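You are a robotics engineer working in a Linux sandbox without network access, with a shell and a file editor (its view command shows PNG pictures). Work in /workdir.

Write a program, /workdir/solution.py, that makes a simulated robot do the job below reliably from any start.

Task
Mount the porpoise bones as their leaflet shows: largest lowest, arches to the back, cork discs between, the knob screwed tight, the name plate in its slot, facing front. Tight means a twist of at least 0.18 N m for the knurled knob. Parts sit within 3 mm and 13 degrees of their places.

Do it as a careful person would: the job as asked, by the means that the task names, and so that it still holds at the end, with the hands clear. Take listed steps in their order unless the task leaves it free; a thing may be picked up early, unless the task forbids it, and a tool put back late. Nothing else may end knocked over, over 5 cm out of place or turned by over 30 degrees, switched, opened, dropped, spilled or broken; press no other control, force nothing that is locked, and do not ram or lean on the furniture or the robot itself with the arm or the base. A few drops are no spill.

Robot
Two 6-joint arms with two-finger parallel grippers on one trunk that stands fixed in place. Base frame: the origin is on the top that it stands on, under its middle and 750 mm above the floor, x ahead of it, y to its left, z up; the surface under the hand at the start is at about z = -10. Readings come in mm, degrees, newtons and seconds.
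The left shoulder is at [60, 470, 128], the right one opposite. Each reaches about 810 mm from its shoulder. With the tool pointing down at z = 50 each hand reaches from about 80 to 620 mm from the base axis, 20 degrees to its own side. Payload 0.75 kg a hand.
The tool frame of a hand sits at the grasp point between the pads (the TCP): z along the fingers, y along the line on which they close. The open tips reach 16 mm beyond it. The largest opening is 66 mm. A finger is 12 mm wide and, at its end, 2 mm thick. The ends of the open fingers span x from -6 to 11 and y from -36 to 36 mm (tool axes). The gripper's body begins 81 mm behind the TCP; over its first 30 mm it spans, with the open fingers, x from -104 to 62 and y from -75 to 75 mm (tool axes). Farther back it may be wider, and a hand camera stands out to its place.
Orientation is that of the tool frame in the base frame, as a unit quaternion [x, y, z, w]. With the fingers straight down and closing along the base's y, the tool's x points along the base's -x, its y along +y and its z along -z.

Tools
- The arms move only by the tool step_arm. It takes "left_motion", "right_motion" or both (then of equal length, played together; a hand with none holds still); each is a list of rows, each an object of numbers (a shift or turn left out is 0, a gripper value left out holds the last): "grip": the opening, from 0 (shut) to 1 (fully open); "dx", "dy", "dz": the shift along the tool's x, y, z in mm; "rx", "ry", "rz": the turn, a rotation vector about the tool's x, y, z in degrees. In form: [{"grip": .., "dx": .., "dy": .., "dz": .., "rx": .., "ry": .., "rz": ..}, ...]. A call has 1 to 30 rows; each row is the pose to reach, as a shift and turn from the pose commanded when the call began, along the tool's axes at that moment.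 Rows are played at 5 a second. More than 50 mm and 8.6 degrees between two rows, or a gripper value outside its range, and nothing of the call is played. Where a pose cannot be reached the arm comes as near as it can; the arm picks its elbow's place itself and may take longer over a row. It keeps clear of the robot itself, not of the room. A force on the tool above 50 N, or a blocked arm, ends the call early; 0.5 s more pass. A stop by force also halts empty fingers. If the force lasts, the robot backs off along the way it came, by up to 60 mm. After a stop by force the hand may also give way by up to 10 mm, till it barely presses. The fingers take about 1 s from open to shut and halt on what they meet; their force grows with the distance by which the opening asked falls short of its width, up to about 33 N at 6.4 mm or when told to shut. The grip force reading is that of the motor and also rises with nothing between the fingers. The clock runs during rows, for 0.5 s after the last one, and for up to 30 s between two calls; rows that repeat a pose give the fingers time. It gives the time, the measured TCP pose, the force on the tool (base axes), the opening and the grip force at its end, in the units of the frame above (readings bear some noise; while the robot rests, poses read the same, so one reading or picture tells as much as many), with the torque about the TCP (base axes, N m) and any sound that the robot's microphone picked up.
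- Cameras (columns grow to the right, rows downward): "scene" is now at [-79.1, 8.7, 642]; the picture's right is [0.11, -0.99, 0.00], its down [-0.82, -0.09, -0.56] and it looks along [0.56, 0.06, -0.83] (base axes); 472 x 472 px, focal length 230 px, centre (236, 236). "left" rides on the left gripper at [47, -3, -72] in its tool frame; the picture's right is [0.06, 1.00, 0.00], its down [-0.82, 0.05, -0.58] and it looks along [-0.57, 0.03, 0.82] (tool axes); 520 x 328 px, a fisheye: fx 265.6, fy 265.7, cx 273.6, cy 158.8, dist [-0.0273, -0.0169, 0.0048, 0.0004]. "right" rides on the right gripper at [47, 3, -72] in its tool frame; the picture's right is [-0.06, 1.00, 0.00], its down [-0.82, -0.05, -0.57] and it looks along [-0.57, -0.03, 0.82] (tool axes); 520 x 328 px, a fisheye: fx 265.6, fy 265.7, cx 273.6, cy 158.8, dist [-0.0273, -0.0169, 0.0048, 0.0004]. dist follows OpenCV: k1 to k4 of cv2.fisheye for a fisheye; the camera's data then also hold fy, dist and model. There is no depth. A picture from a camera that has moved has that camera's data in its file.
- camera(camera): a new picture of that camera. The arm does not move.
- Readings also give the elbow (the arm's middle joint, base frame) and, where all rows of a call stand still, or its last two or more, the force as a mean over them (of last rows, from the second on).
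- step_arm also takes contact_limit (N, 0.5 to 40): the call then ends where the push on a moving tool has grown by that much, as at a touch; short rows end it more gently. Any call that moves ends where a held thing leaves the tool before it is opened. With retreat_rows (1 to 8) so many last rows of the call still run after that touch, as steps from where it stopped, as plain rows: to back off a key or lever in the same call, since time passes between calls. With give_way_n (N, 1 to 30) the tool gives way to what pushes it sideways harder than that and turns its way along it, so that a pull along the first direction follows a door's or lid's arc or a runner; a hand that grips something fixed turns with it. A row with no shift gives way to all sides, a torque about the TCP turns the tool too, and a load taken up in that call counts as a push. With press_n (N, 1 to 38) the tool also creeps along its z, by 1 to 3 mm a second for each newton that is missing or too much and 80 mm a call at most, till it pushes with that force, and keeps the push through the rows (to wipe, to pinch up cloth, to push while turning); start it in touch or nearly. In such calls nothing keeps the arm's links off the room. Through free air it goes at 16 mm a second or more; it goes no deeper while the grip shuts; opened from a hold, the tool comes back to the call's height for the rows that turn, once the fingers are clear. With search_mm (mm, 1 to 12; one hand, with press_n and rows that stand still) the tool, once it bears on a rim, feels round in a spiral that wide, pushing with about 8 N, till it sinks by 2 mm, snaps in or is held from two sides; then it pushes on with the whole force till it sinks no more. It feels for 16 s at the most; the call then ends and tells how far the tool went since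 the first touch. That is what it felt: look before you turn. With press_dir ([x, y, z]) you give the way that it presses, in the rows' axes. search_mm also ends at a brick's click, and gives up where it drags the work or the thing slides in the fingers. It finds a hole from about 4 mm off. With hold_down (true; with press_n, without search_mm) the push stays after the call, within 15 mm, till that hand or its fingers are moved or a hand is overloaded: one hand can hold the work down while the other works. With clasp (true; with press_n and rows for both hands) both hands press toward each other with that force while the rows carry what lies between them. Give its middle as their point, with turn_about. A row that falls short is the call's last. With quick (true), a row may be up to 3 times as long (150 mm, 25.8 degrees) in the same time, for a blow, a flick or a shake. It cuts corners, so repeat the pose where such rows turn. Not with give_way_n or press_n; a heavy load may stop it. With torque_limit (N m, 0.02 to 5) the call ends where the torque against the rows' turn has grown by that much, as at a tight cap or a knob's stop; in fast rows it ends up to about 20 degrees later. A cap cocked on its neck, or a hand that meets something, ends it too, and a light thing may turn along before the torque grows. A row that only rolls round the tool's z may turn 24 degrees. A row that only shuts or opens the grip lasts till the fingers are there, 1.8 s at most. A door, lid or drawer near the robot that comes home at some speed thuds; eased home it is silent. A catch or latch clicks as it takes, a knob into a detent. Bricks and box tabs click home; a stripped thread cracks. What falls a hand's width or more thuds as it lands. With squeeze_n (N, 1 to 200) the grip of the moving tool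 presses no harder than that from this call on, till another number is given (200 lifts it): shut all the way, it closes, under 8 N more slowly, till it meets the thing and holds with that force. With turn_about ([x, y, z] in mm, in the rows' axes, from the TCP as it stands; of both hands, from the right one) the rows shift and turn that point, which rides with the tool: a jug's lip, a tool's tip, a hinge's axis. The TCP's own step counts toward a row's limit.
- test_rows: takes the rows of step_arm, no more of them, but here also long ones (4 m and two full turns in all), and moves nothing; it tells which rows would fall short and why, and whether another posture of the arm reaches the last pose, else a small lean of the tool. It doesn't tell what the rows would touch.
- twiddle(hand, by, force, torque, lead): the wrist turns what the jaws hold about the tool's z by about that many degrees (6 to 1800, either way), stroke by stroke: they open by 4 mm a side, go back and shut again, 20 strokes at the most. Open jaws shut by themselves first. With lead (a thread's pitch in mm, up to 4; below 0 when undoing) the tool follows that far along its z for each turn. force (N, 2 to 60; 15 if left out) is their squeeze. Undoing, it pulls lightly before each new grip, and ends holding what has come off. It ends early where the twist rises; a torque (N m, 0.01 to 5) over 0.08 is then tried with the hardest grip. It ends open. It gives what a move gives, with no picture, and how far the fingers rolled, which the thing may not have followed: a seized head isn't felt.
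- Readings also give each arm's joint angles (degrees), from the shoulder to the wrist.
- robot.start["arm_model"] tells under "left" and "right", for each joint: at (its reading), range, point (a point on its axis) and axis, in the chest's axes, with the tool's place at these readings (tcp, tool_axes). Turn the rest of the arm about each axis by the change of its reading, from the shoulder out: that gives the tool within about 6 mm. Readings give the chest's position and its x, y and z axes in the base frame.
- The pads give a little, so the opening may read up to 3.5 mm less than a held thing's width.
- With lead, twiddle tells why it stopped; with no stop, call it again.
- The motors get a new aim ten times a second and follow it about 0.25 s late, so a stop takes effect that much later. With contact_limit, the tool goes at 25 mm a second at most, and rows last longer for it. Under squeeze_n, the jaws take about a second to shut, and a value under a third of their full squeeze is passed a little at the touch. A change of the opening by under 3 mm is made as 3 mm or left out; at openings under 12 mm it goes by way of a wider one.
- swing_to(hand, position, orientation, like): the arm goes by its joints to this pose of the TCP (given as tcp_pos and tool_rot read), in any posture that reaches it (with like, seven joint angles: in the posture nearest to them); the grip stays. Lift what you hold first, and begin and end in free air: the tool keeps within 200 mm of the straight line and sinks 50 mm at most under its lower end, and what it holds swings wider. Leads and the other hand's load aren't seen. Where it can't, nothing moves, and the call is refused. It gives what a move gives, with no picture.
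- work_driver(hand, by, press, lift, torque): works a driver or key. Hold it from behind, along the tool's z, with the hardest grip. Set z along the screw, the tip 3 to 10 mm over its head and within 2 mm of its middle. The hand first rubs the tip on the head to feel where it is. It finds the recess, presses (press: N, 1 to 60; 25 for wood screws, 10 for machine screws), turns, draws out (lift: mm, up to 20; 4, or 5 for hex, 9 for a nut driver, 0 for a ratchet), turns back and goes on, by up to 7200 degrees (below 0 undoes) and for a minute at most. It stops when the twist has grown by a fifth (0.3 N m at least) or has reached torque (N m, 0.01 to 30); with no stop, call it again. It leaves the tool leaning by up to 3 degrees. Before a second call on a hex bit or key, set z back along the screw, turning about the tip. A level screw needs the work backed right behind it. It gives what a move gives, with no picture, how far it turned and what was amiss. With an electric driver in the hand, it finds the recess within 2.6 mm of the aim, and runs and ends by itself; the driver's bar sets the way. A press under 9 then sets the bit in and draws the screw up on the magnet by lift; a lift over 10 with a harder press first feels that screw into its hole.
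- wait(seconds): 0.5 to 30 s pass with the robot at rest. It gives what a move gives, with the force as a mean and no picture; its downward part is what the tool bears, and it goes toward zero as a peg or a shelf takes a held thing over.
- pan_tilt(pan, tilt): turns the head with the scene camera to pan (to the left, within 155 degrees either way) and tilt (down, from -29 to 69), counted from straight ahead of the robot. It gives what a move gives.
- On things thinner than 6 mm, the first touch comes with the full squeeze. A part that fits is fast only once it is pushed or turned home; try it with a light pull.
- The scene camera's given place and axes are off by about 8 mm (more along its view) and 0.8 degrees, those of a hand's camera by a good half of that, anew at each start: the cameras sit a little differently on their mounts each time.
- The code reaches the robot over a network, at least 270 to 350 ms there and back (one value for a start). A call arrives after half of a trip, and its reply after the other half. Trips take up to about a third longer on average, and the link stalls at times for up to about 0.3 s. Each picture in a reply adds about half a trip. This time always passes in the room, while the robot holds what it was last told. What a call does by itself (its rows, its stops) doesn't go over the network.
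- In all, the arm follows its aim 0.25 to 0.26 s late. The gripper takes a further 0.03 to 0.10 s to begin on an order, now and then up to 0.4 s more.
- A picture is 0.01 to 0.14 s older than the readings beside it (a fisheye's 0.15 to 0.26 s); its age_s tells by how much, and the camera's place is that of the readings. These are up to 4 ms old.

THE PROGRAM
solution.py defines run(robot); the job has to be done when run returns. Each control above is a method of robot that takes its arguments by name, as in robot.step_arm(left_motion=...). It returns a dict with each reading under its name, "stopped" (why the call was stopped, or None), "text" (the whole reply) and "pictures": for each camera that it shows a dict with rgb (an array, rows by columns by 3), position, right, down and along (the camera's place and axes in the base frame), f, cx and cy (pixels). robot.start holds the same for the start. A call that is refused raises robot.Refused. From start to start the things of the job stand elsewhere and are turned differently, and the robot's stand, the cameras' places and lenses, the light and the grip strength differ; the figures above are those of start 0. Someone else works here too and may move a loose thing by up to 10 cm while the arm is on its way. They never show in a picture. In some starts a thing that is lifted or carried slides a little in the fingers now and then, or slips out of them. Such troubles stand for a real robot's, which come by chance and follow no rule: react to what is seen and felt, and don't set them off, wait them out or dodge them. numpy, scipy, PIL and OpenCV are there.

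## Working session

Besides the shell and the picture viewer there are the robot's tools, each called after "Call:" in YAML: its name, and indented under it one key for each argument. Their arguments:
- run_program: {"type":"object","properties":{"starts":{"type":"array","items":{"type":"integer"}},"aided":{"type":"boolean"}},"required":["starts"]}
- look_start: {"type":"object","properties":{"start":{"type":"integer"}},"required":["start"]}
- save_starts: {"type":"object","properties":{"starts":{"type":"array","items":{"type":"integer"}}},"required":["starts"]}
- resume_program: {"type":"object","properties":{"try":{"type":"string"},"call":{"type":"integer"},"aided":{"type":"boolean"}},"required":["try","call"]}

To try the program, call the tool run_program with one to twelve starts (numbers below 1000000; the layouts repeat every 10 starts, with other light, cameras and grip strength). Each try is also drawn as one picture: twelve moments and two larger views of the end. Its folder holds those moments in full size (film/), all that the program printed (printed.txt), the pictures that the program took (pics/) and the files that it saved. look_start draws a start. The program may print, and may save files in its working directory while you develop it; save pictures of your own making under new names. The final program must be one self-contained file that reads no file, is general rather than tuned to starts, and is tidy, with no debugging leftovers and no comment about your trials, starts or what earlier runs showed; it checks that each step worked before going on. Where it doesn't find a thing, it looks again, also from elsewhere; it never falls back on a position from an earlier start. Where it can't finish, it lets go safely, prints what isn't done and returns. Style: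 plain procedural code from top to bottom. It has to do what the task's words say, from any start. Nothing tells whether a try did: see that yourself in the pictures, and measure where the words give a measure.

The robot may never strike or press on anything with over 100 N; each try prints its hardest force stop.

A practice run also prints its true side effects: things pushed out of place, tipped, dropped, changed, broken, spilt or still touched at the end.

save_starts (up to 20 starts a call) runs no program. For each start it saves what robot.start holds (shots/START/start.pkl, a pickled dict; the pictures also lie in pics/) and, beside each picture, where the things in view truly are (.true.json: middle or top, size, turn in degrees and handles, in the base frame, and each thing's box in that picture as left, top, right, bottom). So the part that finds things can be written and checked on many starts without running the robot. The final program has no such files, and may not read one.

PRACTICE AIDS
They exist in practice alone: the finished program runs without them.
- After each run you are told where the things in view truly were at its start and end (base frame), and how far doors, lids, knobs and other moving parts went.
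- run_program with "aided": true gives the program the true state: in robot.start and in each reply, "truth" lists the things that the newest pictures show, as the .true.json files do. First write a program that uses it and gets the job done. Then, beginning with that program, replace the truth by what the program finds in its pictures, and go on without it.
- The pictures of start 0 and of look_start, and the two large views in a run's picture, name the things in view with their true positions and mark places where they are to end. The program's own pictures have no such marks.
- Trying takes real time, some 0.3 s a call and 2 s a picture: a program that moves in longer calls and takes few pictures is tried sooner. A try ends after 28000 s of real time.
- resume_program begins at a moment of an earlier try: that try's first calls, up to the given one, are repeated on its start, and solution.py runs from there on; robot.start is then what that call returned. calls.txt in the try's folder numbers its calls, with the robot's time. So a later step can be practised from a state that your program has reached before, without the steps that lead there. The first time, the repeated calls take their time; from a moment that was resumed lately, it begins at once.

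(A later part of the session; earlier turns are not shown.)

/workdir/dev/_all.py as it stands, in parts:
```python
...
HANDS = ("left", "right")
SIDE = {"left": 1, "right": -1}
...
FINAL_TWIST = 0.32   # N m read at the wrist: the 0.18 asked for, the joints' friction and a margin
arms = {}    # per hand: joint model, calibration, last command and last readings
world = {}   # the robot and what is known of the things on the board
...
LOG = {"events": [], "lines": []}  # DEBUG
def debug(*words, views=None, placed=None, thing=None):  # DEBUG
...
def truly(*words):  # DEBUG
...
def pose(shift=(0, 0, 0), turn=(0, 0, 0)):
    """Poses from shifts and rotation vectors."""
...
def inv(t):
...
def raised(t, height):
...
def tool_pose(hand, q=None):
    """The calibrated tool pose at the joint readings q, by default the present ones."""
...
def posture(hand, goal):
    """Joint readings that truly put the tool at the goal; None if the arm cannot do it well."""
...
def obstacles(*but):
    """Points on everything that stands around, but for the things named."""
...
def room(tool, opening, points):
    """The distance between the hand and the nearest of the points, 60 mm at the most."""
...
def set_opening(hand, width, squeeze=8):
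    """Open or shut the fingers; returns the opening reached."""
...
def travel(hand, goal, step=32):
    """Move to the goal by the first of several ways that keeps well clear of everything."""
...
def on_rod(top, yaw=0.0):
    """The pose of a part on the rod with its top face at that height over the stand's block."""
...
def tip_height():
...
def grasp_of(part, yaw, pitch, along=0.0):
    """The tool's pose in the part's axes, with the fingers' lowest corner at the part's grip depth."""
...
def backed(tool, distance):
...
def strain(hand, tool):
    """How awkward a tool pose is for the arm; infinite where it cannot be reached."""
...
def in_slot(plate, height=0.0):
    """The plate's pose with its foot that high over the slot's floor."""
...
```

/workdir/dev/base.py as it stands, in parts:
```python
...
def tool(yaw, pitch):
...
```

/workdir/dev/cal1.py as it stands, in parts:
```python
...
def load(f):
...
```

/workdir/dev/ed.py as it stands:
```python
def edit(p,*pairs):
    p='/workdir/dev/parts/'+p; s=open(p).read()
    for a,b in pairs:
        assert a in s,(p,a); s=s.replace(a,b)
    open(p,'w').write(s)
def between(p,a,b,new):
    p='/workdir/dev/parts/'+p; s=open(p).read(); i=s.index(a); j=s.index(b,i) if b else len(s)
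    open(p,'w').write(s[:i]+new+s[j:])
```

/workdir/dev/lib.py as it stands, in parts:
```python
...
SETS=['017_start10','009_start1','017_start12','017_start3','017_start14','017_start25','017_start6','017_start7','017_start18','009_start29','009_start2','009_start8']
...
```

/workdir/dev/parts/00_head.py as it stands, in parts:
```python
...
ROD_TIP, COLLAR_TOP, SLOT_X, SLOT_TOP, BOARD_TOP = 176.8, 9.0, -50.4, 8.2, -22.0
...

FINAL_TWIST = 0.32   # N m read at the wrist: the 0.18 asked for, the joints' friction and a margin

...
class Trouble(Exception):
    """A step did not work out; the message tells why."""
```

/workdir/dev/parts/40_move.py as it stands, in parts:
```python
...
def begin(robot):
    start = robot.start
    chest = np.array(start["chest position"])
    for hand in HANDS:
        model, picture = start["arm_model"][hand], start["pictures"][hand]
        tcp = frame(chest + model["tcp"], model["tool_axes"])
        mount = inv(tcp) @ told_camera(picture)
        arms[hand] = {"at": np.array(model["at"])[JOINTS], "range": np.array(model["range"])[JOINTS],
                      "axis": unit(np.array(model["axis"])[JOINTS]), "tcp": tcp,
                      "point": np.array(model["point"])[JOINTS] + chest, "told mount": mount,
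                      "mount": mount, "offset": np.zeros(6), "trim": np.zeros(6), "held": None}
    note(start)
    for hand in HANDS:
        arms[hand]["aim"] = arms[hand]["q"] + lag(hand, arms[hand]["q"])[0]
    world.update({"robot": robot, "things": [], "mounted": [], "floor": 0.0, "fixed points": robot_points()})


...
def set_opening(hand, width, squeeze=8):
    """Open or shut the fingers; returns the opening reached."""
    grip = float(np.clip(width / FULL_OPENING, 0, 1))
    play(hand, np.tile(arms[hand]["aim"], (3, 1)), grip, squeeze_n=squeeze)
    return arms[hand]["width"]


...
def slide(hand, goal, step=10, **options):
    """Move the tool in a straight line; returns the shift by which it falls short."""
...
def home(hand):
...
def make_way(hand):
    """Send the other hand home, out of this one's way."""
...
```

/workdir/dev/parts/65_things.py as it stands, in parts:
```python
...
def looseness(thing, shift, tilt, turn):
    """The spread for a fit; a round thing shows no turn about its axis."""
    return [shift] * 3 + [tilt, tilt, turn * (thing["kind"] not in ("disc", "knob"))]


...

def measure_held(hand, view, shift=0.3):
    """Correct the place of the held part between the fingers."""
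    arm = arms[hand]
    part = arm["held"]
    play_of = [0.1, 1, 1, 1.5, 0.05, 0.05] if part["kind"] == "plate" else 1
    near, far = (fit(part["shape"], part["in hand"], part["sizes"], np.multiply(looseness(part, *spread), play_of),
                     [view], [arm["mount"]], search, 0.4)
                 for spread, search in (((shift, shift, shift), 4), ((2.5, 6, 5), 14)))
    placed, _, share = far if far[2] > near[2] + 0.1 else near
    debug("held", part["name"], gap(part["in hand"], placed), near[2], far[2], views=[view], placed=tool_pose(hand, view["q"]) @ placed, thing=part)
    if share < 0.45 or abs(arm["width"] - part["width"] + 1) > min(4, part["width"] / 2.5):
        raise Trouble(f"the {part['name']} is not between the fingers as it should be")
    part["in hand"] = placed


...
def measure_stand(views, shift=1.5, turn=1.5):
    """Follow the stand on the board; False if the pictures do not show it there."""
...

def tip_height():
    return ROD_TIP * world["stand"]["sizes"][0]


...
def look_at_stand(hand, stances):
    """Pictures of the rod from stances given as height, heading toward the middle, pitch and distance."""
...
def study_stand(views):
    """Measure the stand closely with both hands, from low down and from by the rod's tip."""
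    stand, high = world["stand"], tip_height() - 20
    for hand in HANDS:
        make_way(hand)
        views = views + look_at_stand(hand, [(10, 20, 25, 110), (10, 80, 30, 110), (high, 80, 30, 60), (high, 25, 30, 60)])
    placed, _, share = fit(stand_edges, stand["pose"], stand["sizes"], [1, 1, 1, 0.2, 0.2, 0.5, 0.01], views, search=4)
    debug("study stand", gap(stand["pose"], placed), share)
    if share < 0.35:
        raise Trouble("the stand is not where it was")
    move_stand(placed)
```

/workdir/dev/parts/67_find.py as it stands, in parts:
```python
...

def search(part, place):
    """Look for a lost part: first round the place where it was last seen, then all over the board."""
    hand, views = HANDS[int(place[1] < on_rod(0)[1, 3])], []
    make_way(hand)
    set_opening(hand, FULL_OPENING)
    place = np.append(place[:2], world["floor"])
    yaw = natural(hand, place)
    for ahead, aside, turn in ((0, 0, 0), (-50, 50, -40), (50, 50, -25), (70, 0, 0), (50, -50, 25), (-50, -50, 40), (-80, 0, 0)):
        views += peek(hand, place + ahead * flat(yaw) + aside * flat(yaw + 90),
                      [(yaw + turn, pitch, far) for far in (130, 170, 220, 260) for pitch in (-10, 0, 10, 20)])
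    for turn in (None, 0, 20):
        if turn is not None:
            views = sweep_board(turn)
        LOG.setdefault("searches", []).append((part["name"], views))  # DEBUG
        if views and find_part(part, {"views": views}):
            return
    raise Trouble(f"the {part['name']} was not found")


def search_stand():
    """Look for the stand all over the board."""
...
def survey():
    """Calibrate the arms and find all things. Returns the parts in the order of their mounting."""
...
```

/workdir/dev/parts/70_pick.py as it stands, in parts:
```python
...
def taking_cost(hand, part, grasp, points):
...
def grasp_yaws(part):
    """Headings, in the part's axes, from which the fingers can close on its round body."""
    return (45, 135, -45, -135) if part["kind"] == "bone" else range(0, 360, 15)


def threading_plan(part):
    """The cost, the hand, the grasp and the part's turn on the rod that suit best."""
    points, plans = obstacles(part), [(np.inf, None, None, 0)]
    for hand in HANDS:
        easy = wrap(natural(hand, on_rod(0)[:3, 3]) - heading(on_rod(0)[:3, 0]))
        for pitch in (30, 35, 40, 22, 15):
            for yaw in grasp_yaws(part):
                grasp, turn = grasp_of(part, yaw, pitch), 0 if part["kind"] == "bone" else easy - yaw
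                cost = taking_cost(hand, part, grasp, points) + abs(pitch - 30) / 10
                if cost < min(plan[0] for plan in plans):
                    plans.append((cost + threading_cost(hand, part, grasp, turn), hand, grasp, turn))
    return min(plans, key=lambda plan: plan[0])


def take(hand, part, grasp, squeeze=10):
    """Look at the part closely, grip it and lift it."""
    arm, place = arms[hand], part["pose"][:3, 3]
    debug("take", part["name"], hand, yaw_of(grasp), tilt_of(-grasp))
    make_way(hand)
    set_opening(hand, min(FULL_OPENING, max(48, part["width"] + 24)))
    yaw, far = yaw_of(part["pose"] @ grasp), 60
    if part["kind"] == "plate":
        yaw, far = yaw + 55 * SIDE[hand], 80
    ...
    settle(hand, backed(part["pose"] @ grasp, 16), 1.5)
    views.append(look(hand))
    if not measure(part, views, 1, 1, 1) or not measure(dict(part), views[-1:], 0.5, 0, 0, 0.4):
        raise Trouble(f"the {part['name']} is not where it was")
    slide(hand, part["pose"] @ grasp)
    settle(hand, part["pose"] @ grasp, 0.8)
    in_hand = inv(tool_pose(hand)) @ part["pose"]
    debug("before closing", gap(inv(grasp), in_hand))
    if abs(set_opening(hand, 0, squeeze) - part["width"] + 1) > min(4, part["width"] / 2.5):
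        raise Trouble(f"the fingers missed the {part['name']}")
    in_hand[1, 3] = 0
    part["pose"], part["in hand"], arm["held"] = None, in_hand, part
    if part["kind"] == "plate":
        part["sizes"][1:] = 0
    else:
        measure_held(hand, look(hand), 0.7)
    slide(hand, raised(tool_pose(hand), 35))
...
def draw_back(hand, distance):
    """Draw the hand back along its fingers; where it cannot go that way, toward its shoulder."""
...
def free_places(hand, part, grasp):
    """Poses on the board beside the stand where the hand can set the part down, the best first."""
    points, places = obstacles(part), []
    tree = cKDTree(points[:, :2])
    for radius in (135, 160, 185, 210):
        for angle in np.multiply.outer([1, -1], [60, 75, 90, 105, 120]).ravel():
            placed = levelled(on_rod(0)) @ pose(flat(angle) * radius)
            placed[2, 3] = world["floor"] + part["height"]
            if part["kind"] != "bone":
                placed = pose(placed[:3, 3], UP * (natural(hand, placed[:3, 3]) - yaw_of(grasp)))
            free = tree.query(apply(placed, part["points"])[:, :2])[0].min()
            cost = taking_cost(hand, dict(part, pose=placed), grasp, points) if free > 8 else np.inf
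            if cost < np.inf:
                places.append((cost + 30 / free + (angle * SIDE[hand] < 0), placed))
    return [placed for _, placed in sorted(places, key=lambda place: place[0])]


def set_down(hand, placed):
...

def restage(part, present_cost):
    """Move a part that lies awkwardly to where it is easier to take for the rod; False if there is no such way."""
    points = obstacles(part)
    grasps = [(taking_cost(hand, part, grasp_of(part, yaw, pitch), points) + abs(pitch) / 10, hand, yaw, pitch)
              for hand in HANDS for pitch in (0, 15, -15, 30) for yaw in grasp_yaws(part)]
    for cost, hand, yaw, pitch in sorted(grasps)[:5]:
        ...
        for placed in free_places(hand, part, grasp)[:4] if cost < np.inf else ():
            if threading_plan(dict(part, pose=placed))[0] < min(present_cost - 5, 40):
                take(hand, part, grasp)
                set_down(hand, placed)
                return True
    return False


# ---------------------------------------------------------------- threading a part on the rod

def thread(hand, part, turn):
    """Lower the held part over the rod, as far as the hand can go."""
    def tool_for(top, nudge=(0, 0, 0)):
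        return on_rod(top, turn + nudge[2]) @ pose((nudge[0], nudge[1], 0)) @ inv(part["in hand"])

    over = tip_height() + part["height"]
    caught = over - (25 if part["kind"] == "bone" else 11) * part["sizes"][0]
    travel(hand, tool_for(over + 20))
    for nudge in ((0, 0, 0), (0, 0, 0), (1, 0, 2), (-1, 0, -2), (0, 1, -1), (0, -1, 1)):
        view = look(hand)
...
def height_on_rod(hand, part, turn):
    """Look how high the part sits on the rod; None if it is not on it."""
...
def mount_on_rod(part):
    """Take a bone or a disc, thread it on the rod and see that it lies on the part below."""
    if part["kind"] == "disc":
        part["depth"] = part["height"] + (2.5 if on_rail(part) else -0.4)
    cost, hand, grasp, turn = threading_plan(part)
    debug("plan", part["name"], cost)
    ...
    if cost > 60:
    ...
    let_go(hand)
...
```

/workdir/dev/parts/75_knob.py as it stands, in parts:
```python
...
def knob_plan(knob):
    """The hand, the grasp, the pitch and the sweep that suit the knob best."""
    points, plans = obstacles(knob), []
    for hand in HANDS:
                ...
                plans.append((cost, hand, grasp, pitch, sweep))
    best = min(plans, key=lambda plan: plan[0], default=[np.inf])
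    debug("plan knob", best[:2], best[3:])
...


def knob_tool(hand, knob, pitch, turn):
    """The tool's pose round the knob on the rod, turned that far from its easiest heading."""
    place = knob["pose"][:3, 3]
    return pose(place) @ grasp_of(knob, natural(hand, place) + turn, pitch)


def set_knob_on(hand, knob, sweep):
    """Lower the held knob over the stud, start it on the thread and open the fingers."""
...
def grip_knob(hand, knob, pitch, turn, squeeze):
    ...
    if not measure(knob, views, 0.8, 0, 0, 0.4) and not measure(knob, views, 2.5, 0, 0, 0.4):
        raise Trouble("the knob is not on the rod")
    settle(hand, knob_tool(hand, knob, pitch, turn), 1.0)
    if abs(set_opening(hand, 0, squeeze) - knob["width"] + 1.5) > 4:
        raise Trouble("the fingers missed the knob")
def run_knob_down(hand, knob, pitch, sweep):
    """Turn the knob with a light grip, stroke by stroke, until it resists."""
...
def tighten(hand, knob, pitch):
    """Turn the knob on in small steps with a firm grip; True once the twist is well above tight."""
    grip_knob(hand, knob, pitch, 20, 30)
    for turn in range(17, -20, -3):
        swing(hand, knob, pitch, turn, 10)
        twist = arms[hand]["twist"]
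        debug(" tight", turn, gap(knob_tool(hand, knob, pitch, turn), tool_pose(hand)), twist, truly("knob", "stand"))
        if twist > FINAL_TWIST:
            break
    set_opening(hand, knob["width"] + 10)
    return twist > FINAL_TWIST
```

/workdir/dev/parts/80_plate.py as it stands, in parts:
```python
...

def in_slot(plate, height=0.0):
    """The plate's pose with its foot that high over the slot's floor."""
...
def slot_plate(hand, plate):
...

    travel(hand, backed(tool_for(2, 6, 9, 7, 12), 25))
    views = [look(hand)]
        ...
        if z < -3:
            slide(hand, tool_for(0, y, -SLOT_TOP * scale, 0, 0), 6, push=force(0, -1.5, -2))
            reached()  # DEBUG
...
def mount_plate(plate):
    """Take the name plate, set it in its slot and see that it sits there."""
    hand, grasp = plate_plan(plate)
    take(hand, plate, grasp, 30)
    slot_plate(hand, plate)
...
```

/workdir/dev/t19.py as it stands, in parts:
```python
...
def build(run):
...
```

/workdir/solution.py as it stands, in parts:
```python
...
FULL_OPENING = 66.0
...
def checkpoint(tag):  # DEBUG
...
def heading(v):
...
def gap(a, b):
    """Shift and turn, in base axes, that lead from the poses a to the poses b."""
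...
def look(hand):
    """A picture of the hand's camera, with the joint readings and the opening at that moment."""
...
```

```bash
cd /workdir && cat > dev/t21.py <<'EOF'
from t19 import *
for l in map(int,sys.argv[1:]):
    order=build(SETS[l])
    for p in order[:11]:
        world['stand']['sizes'][1]+=p['height']; p['pose']=on_rod(world['stand']['sizes'][1]); world['mounted'].append(p)
    knob,plate=order[11:]; knob['pose']=on_rod(tip_height()+7); points=obstacles(plate)
    print(arms['left']['range'].tolist())
    for hand in HANDS:
        for pitch in (50,45,40,35,30,25,20,15):
            for along in (14,22,27):
                g=grasp_of(plate,-90*SIDE[hand],pitch,along*SIDE[hand]); t=plate['pose']@g
                tools=[in_slot(plate,h)@g for h in (0,16)]
                free=min(room(tool,14,points[points[:,2]>tool[2,3]]) for tool in tools)
                print(hand,pitch,along,'slot free %.1f strain %.1f'%(free,strain(hand,tools[0])),'take',np.array([strain(hand,t),strain(hand,backed(t,45)),strain(hand,raised(t,40)),room(t,20,points),room(backed(t,45),20,points)]),posture(hand,t))
EOF
python dev/t21.py 5
```

```text
[[-175.0, 175.0], [-104.0, 70.0], [2.0, 178.0], [-175.0, 175.0], [-105.0, 126.0], [-175.0, 175.0]]
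left 50 14 slot free 9.0 strain inf take [  inf   inf   inf  5.45 34.56] None
left 50 22 slot free 10.0 strain inf take [  inf   inf   inf  5.35 32.6 ] None
left 50 27 slot free 11.1 strain inf take [  inf   inf   inf  5.37 29.39] None
left 45 14 slot free 8.7 strain inf take [  inf   inf   inf  5.42 37.06] None
left 45 22 slot free 9.7 strain inf take [  inf   inf   inf  5.52 38.98] None
left 45 27 slot free 10.1 strain inf take [  inf   inf   inf  5.27 40.94] None
left 40 14 slot free 7.9 strain inf take [  inf   inf   inf  5.31 39.47] None
left 40 22 slot free 9.3 strain inf take [  inf   inf   inf  5.39 40.82] None
left 40 27 slot free 9.9 strain inf take [  inf   inf   inf  5.21 42.41] None
left 35 14 slot free 5.8 strain 4.2 take [  inf   inf   inf  5.25 41.8 ] None
left 35 22 slot free 7.8 strain 4.6 take [  inf   inf   inf  5.3  42.58] None
left 35 27 slot free 9.2 strain 4.8 take [ inf  inf  inf  5.2 43.8] None
left 30 14 slot free 0.0 strain 1.2 take [  inf  4.19  4.28  5.23 43.97] None
left 30 22 slot free 6.1 strain 1.4 take [  inf  4.04  4.22  5.26 44.26] None
left 30 27 slot free 6.7 strain 1.6 take [  inf  3.94  4.17  5.23 45.13] None
left 25 14 slot free 0.0 strain 0.1 take [ 6.01  1.34  1.45  5.28 45.81] [ 84.14  -4.49 142.49  -0.69  15.4    4.67]
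left 25 22 slot free 1.1 strain 0.1 take [ 6.13  1.29  1.44  5.26 45.87] [ 84.19  -5.84 144.05  -0.79  15.19   4.81]
left 25 27 slot free 4.4 strain 0.1 take [ 6.2   1.25  1.42  5.36 46.42] [ 84.22  -6.7  145.02  -0.85  15.08   4.9 ]
left 20 14 slot free 0.0 strain 0.0 take [ 2.43  0.1   0.14  5.45 47.34] [ 84.05  -2.85 138.71   0.24  22.53   3.69]
left 20 22 slot free 0.0 strain 0.0 take [ 2.53  0.09  0.15  5.39 47.34] [ 84.09  -4.18 140.3    0.19  22.27   3.78]
left 20 27 slot free 0.5 strain 0.0 take [ 2.59  0.09  0.15  5.6  47.58] [ 84.12  -5.03 141.28   0.16  22.14   3.83]
left 15 14 slot free 0.0 strain 0.0 take [ 0.5   0.    0.    5.69 48.58] [ 83.97  -0.83 134.88   0.71  29.33   3.18]
left 15 22 slot free 0.0 strain 0.0 take [ 0.56  0.    0.    5.62 48.57] [ 84.    -2.13 136.49   0.69  29.02   3.24]
left 15 27 slot free 0.0 strain 0.0 take [ 0.59  0.    0.    5.55 48.59] [ 84.03  -2.96 137.49   0.67  28.85   3.27]
right 50 14 slot free 9.0 strain 6.2 take [inf inf inf  0.  0.] None
right 50 22 slot free 10.0 strain 6.1 take [inf inf inf  0.  0.] None
right 50 27 slot free 11.1 strain 6.0 take [inf inf inf  0.  0.] None
right 45 14 slot free 8.7 strain 5.4 take [ inf 8.54 5.95 0.   0.  ] None
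right 45 22 slot free 9.7 strain 5.3 take [ inf  inf 6.42 0.   0.  ] None
right 45 27 slot free 10.1 strain 5.2 take [ inf  inf 6.71 0.   0.  ] None
right 40 14 slot free 7.9 strain 4.2 take [4.71 3.89 2.27 0.   0.  ] [ 83.13  33.53  89.76  26.93  18.47 -35.11]
right 40 22 slot free 9.3 strain 4.1 take [5.22 4.26 2.6  0.   0.  ] [ 82.9   32.3   92.05  28.71  17.62 -37.13]
right 40 27 slot free 9.9 strain 4.1 take [5.54 4.49 2.82 0.   0.  ] [ 82.75  31.55  93.45  29.89  17.12 -38.46]
right 35 14 slot free 5.8 strain 2.6 take [1.46 0.92 0.33 0.   0.  ] [ 83.54  34.83  84.93  16.88  25.97 -25.02]
right 35 22 slot free 7.8 strain 2.6 take [1.77 1.13 0.46 0.   0.  ] [ 83.33  33.52  87.34  17.77  24.98 -26.15]
right 35 27 slot free 9.2 strain 2.7 take [1.98 1.26 0.55 0.   0.  ] [ 83.19  32.72  88.8   18.36  24.37 -26.88]
right 30 14 slot free 0.0 strain 1.2 take [0.11 0.09 0.07 0.   0.  ] [ 83.95  36.65  79.52  11.31  34.   -19.47]
right 30 22 slot free 6.1 strain 1.3 take [0.17 0.09 0.08 0.   0.  ] [ 83.75  35.25  82.09  11.81  32.89 -20.18]
right 30 27 slot free 6.7 strain 1.3 take [0.22 0.1  0.08 0.   0.  ] [ 83.62  34.4   83.65  12.14  32.22 -20.64]
right 25 14 slot free 0.0 strain 0.4 take [0.05 0.05 0.04 5.5  6.47] [ 84.35  38.95  73.6    7.85  42.28 -16.06]
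right 25 22 slot free 1.1 strain 0.5 take [0.05 0.05 0.04 4.54 4.54] [ 84.16  37.44  76.36   8.15  41.05 -16.57]
right 25 27 slot free 4.4 strain 0.5 take [0.05 0.05 0.05 0.01 0.08] [ 84.04  36.53  78.04   8.34  40.31 -16.89]
right 20 14 slot free 0.0 strain 0.2 take [ 0.03  0.03  0.03  5.36 13.99] [ 84.73  41.82  66.94   5.49  50.83 -13.8 ]
right 20 22 slot free 0.0 strain 0.3 take [0.03 0.03 0.03 5.41 9.88] [ 84.55  40.17  69.99   5.67  49.44 -14.18]
right 20 27 slot free 0.5 strain 0.3 take [0.03 0.03 0.03 5.3  8.72] [ 84.44  39.18  71.82   5.78  48.61 -14.42]
right 15 14 slot free 0.0 strain 0.1 take [ 0.02  0.02  0.02  5.34 22.08] [ 85.1   45.36  59.32   3.76  59.73 -12.24]
right 15 22 slot free 0.0 strain 0.2 take [ 0.02  0.02  0.02  5.35 17.38] [ 84.94  43.51  62.8    3.87  58.12 -12.54]
right 15 27 slot free 0.0 strain 0.2 take [ 0.02  0.02  0.02  5.37 13.99] [ 84.83  42.4   64.86   3.93  57.17 -12.73]
```

```bash
cd /workdir && python - <<'EOF'
import sys; sys.path.insert(0,'dev')
from ed import *
between('80_plate.py','def in_slot','    travel(hand, backed(tool_for','''def in_slot(plate):
    return world["stand"]["pose"] @ pose((SLOT_X * plate["sizes"][0], 0, plate["height"]))


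def slot_corner(hand, plate):
    """The corner of the slot's mouth, and that of the plate's foot, which lie in front and away from the hand."""
    x, y, height = plate["sizes"][0] * np.array([-2, -32.8 * SIDE[hand], SLOT_TOP])
    corner = pose((x, y, -plate["height"]))
    return raised(in_slot(plate) @ corner, height), corner


def over_slot(hand, plate, x, y, z, dip, lean):
    """The plate's pose with its corner that far back, toward the hand and up from the slot's corner,
    with the corner dipped and the top leaning to the front."""
    mouth, corner = slot_corner(hand, plate)
    return mouth @ pose((x, y * SIDE[hand], z), (dip * SIDE[hand], -lean, 0)) @ inv(corner)


def plate_plan(plate):
    """The cost, the hand and the grasp that suit the plate best."""
    points, plans = obstacles(plate), []
    for hand in HANDS:
        for pitch in (50, 45, 40, 35):
            for along in (14, 22):
                grasp = grasp_of(plate, -90 * SIDE[hand], pitch, along * SIDE[hand])
                tools = [in_slot(plate) @ grasp] + [over_slot(hand, plate, 0, 0, z, 7, 0) @ grasp for z in (-7, 0)]
                free = min(room(tool, 14, points[points[:, 2] > tool[2, 3]]) for tool in tools)
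                cost = taking_cost(hand, plate, grasp, points) + strain(hand, tools[0]) + max(0, 8 - free) ** 2
                plans.append((cost / 2 if free > 2 else np.inf, hand, grasp))
                LOG["plans"] = LOG.get("plans", []) + [(plans[-1][0], hand, pitch, along, free)]  # DEBUG
    return min(plans, key=lambda plan: plan[0])


def slot_plate(hand, plate):
    """Lead one lower corner of the held plate into the slot, then right the plate about that corner."""
    def tool_for(*place):
        return over_slot(hand, plate, *place) @ inv(plate["in hand"])

    def reached():
        mouth, corner = slot_corner(hand, plate)
        debug("  corner", (inv(mouth) @ tool_pose(hand) @ plate["in hand"] @ corner)[:3, 3] * [1, SIDE[hand], 1], truly("plate", "stand"))
        return (inv(mouth) @ tool_pose(hand) @ plate["in hand"] @ corner)[:3, 3] * [1, SIDE[hand], 1]

    def force(x, y, z):
        return in_slot(plate)[:3, :3] @ [x, y * SIDE[hand], z]

''')
edit('80_plate.py',('-SLOT_TOP * scale, 0, 0)','-SLOT_TOP * plate["sizes"][0], 0, 0)'),
 ('''    hand, grasp = plate_plan(plate)
    take(hand, plate, grasp, 30)''','''    hand, grasp = planned(plate, plate_plan)
    take(hand, plate, grasp)'''))
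edit('70_pick.py',('''    """Headings, in the part's axes, from which the fingers can close on its round body."""
    return (45, 135, -45, -135) if part["kind"] == "bone" else range(0, 360, 15)''','''    """Headings, in the part's axes, from which the fingers can close on it."""
    return {"bone": (45, 135, -45, -135), "plate": (90, -90)}.get(part["kind"], range(0, 360, 15))'''),
 ('def take(hand, part, grasp, squeeze=10):','def take(hand, part, grasp):'),
 ('''    if abs(set_opening(hand, 0, squeeze) - part["width"] + 1) > min(4, part["width"] / 2.5):''','''    set_opening(hand, 0, 30 if part["kind"] == "plate" else 10)
    if not in_fingers(hand, part):'''),
 ('''            if part["kind"] != "bone":
                placed''','''            if part["kind"] in ROUND:
                placed'''),
 ('''def restage(part, present_cost):
    """Move a part that lies awkwardly to where it is easier to take for the rod; False if there is no such way."""''','''def restage(part, plan, present_cost):
    """Move a part that lies awkwardly to where its plan costs less; False if there is no such way."""'''),
 ('if threading_plan(dict(part, pose=placed))[0]','if plan(dict(part, pose=placed))[0]'),
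 ('''                return True
    return False

''','''                return True
    return False


def planned(part, plan):
    """What the plan chooses for the part, after the part was moved if it lay awkwardly."""
    cost, *choice = plan(part)
    debug("plan", part["name"], cost, choice[0], choice[2:])
    if cost > 15 and restage(part, plan, cost):
        cost, *choice = plan(part)
    if cost > 60:
        raise Trouble(f"no hand can bring the {part['name']} to its place")
    return choice

'''))
between('70_pick.py','    cost, hand, grasp, turn = threading_plan(part)','    take(hand, part, grasp)\n    thread','    hand, grasp, turn = planned(part, threading_plan)\n')
edit('65_things.py',('''(thing["kind"] not in ("disc", "knob"))''','''(thing["kind"] not in ROUND)'''),
 ('''def measure_held(''','''def in_fingers(hand, part):
    """Whether the shut fingers stand as far apart as the part is wide."""
    return abs(arms[hand]["width"] - part["width"] + 1) < min(4, part["width"] / 2.2)


def measure_held('''),
 ('''abs(arm["width"] - part["width"] + 1) > min(4, part["width"] / 2.5):''','''not in_fingers(hand, part):'''))
edit('00_head.py',('FINAL_TWIST =','ROUND = ("disc", "knob")   # the kinds of part that look the same from all sides\n\nFINAL_TWIST ='))
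edit('75_knob.py',('''    """The hand, the grasp, the pitch and the sweep that suit the knob best."""
    points, plans = obstacles(knob), []''','''    """The cost, the hand, the grasp, the pitch and the sweep that suit the knob best."""
    points, plans = obstacles(knob), [(np.inf, None, None, 0, 0)]'''))
between('75_knob.py','    best = min(plans, key','\n\ndef knob_tool','    return min(plans, key=lambda plan: plan[0])\n')
s=open('dev/t19.py').read()
s=s[:s.index("    for p in order[:11]:")]+'''    for p,f in zip(order,[threading_plan]*11+[knob_plan,plate_plan]):
        LOG['plans']=[]; c,h,g,*t=f(p); w=''
        if c>15 and restage(p,f,c): w='R%.0f%s>'%(c,p['pose'][:2,3].round()); LOG['plans']=[]; c,h,g,*t=f(p)
        out.append('%s%s%.0f'%(w,(h or '-')[0],c)+(str(t) if len(t)>1 else '')+''.join(' %d %d %.1f'%x[2:] for x in sorted(LOG['plans'])[:1]))
        world['stand']['sizes'][1]+=p['height']; p['pose']=on_rod(world['stand']['sizes'][1]); world['mounted'].append(p)
    print(run,' '.join(out),round(time.time()-t0))
'''
open('dev/t19.py','w').write(s)
EOF
python dev/t19.py 0 1 2 3 4 5 6 7 8 9; grep -h "held name plate" runs/017_start14/log.txt | head -3; python - <<'EOF'
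import pickle
for r in ('14','18'):
    L=pickle.load(open('/workdir/runs/017_start%s/log.pkl'%r,'rb'))
    print(sorted(set(x[2][h+'_gripper_width'] for x in L['replies'] for h in ('left','right') if h+'_gripper_width' in x[2] and x[2][h+'_gripper_width']<8)))
EOF
```

```text
017_start10 r3 l1 l2 l1 l2 r1 r1 r1 r1 r0 l1 l4[20, 90] r3 40 22 6.1 4
009_start1 r4 l0 r2 l0 l2 l1 r2 r1 l0 r1 l2 r0[0, 90] r6 40 22 6.6 4
017_start12 r1 l0 Rinf[311. 102.]>r0 l0 Rinf[311. 102.]>r0 r1 r2 l0 l1 l1 l2 r6[15, 70] r4 50 22 7.7 4
017_start3 r3 l0 r1 l0 l2 l0 r2 l1 r3 l1 r1 r0[0, 90] r9 40 22 5.0 4
017_start14 r4 l1 l2 l1 r0 l0 r2 r1 r2 l1 r0 r1[5, 90] l2 40 22 8.0 3
017_start25 r5 l1 r1 l0 l4 r1 r2 r1 l1 r1 l6 r0[0, 90] Rinf[ 233. -212.]>r4 40 22 7.3 5
017_start6 r6 l2 l3 l1 r2 r1 r2 r1 r2 l1 r2 r0[0, 90] l3 40 22 8.5 3
017_start7 r3 l0 l2 l1 l2 l0 r2 r1 r1 r1 l3 r0[0, 90] r7 40 22 5.4 4
017_start18 r6 l2 r2 l2 r2 r1 r1 r1 r1 r1 Rinf[358. 112.]>r0 r0[0, 90] l3 40 22 9.4 4
009_start29 r6 l2 l3 l0 r0 r1 r2 l0 r1 l1 l2 r1[10, 90] r2 40 22 9.1 4
[118] held name plate [ 0.1  1.1 -0.   0.1  0.   0.3] 0.78 0.53 [ 0.6 -1.1  0.4  3.1  1.2  4.3]
[120] held name plate [ 0.   0.1 -0.  -0.   0.   0. ] 0.60 0.00 [0. 0. 0. 0. 0. 0.]
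[124] held name plate [ 0.   0.  -0.  -0.   0.  -0.1] 0.73 0.70 [ 1.1 -0.  -0.2  0.1  3.3 -0.1]
[0.4, 3.2]
[0.0, 3.5, 3.6]
```

```bash
cd /workdir && cat >> dev/parts/75_knob.py <<'EOF'


def mount_knob(knob):
    """Set the knob on the rod's stud, unless it is there already, and screw it tight."""
    if not near_rod(knob):
        hand, grasp, pitch, sweep = planned(knob, knob_plan)
        knob["turned by"] = hand, pitch, sweep
        take(hand, knob, grasp)
        set_knob_on(hand, knob, sweep)
    else:
        hand, pitch, sweep = knob["turned by"]
        make_way(hand)
        set_opening(hand, knob["width"] + 16)
        travel(hand, raised(knob_tool(hand, knob, pitch, 0), 25))
        slide(hand, knob_tool(hand, knob, pitch, 0))
    checkpoint("knob on")  # DEBUG
    for _ in range(4):
        run_knob_down(hand, knob, pitch, sweep)
        checkpoint("knob down")  # DEBUG
        if tighten(hand, knob, pitch):
            world["mounted"].append(knob)
            return draw_back(hand, 30)
    raise Trouble("the knob does not get tight")
EOF
cat > dev/parts/90_run.py <<'EOF'


# ---------------------------------------------------------------- the job

def free_hand(hand):
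    """Set down what the hand still holds, open it and draw it back."""
    arm = arms[hand]
    part = arm["held"]
    if part and in_fingers(hand, part):
        placed = tool_pose(hand) @ part["in hand"]
        clear = on_rod(tip_height() + part["height"])[2, 3] - placed[2, 3] if near_rod(dict(part, pose=placed)) else 0
        slide(hand, raised(tool_pose(hand), max(0, clear + 15)), 6)
        places = free_places(hand, part, inv(part["in hand"]))
        if not places:
            raise Trouble(f"there is no place to set the {part['name']} down")
        set_down(hand, places[0])
    elif np.linalg.norm(gap(tool_pose(hand), home(hand))[:3]) > 30:
        if part:
            part["pose"], arm["held"] = tool_pose(hand) @ part["in hand"], None
        set_opening(hand, arm["width"] + 12 * arm["shut"])
        draw_back(hand, 30)


def recover(part):
    """After a failed step, free the hands and see where the stand and the part are now."""
    for hand in HANDS:
        free_hand(hand)
    place = (on_rod(0) if part["pose"] is None else part["pose"])[:3, 3]
    hand = HANDS[int(place[1] < on_rod(0)[1, 3] + 20)]
    threaded, part["pose"] = near_rod(part), None
    make_way(hand)
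    set_opening(hand, FULL_OPENING)
    if not measure_stand(look_at_stand(hand, [(10, 20, 25, 130), (10, 80, 30, 130)]), 3, 3):
        search_stand()
    top = height_on_rod(hand, part, 0) if threaded else None
    if top is None:
        search(hand, part, place)
    else:
        part["pose"] = on_rod(top)


def mount(part):
    """Mount one part, trying again after troubles; False if it cannot be done."""
    for attempt in range(6):
        try:
            if attempt or part["pose"] is None:
                recover(part)
            checkpoint(part["name"])  # DEBUG
            {"knob": mount_knob, "plate": mount_plate}.get(part["kind"], mount_on_rod)(part)
            return True
        except Trouble as trouble:
            debug("TROUBLE", trouble); checkpoint("trouble"); print(LOG["calls"], end=" ")  # DEBUG
            print(f"{part['name']}: {trouble}")
            if "not found" in str(trouble) or "no hand" in str(trouble): break  # DEBUG
    return False


def finish():
    """Leave both hands empty and clear of the work."""
    for hand in HANDS:
        try:
            free_hand(hand)
            travel(hand, home(hand))
        except Trouble as trouble:
            print(trouble)


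def run(robot):
    begin(robot)
    try:
        parts = survey()
    except Trouble as trouble:
        print(f"Nothing is mounted: {trouble}")
        return finish()
    world["parts"] = parts  # DEBUG
    while parts and mount(parts[0]):
        parts.pop(0)
    finish()
    print("Not done: " + ", ".join(part["name"] for part in parts) if parts else "All parts are mounted.")
EOF
python - <<'EOF'
import sys; sys.path.insert(0,'dev')
from ed import *
edit('65_things.py',('''def tip_height():''','''def near_rod(part):
    return part["pose"] is not None and np.linalg.norm((inv(on_rod(0)) @ part["pose"])[:2, 3]) < 12


def tip_height():'''))
edit('40_move.py',('"held": None}','"held": None, "shut": False}'),
 ('''    grip = float(np.clip(width / FULL_OPENING, 0, 1))
''','''    grip, arms[hand]["shut"] = float(np.clip(width / FULL_OPENING, 0, 1)), width == 0
'''))
edit('67_find.py',('''def search(part, place):''','''def search(hand, part, place):'''),
 ('''    hand, views = HANDS[int(place[1] < on_rod(0)[1, 3])], []
    make_way(hand)
    set_opening(hand, FULL_OPENING)
    place = np.append(place[:2], world["floor"])
''','''    make_way(hand)
    place, views = np.append(place[:2], world["floor"]), []
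'''))
edit('75_knob.py',('''        twist = arms[hand]["twist"]
''','''        twist = arms[hand]["twist"]
        measure_stand([look(hand)], 1, 3)
'''),
('''        raise Trouble("the knob is not on the rod")
''','''        raise Trouble("the knob is not on the rod")
    measure_stand(views, 1, 3)
'''),
('''    for turn in range(17, -20, -3):''','''    yaw = heading(on_rod(0)[:3, 0])
    for turn in range(17, -20, -3):'''),
('''        if twist > FINAL_TWIST:
            break
''','''        if twist > FINAL_TWIST:
            break
        if yaw - heading(on_rod(0)[:3, 0]) > 5: print("STAND TURNS", twist); twist = 1; break  # DEBUG
'''))
edit('70_pick.py',('''    if part["kind"] == "disc":
        part["depth"]''','''    if near_rod(part): raise Trouble("on the rod, not found")  # DEBUG
    if part["kind"] == "disc":
        part["depth"]'''))
EOF
dev/b.sh && cat > dev/names.py <<'EOF'
import ast,builtins,sys,symtable
src=open(sys.argv[1] if len(sys.argv)>1 else '/workdir/solution.py').read()
top=symtable.symtable(src,'s','exec'); G={s.get_name() for s in top.get_symbols() if s.is_assigned() or s.is_imported() or s.is_namespace()}
used={s.get_name() for s in top.get_symbols() if s.is_referenced()}
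def walk(t):
    for c in t.get_children():
        inner={s.get_name() for d in c.get_children() for s in d.get_symbols()}
        for s in c.get_symbols():
            n=s.get_name()
            if s.is_global():
                used.add(n)
                if n not in G and not hasattr(builtins,n): print('undefined',n,'in',c.get_name())
            elif s.is_local() and not s.is_referenced() and n not in inner and n[0] not in '_.': print('unused local',n,'in',c.get_name())
        walk(c)
walk(top); print('unused',sorted(G-used))
EOF
python dev/names.py
```

```text
unused local blocks in block_corners
unused local but in obstacles
unused local counts in oblong
unused local contrast in oblong
unused local seen in oblong
unused local inset in oblong
unused local yaw in look_at_stand
unused local turn in look_at_stand
unused local pitch in look_at_stand
unused local distance in look_at_stand
unused local maps in find_stand
unused local tops in find_stand
unused local hidden in find_stand
unused local taken in find_part
unused local yaws in find_part
unused local score in find_part
unused local far in take
unused local inward in draw_back
unused local points in restage
unused local yaw in height_on_rod
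unused local side in hold_stand
unused local pitch in swing
unused local yaw in mount_plate
unused local turn in mount_plate
unused ['free_stand', 'hold_stand', 'restore']
```

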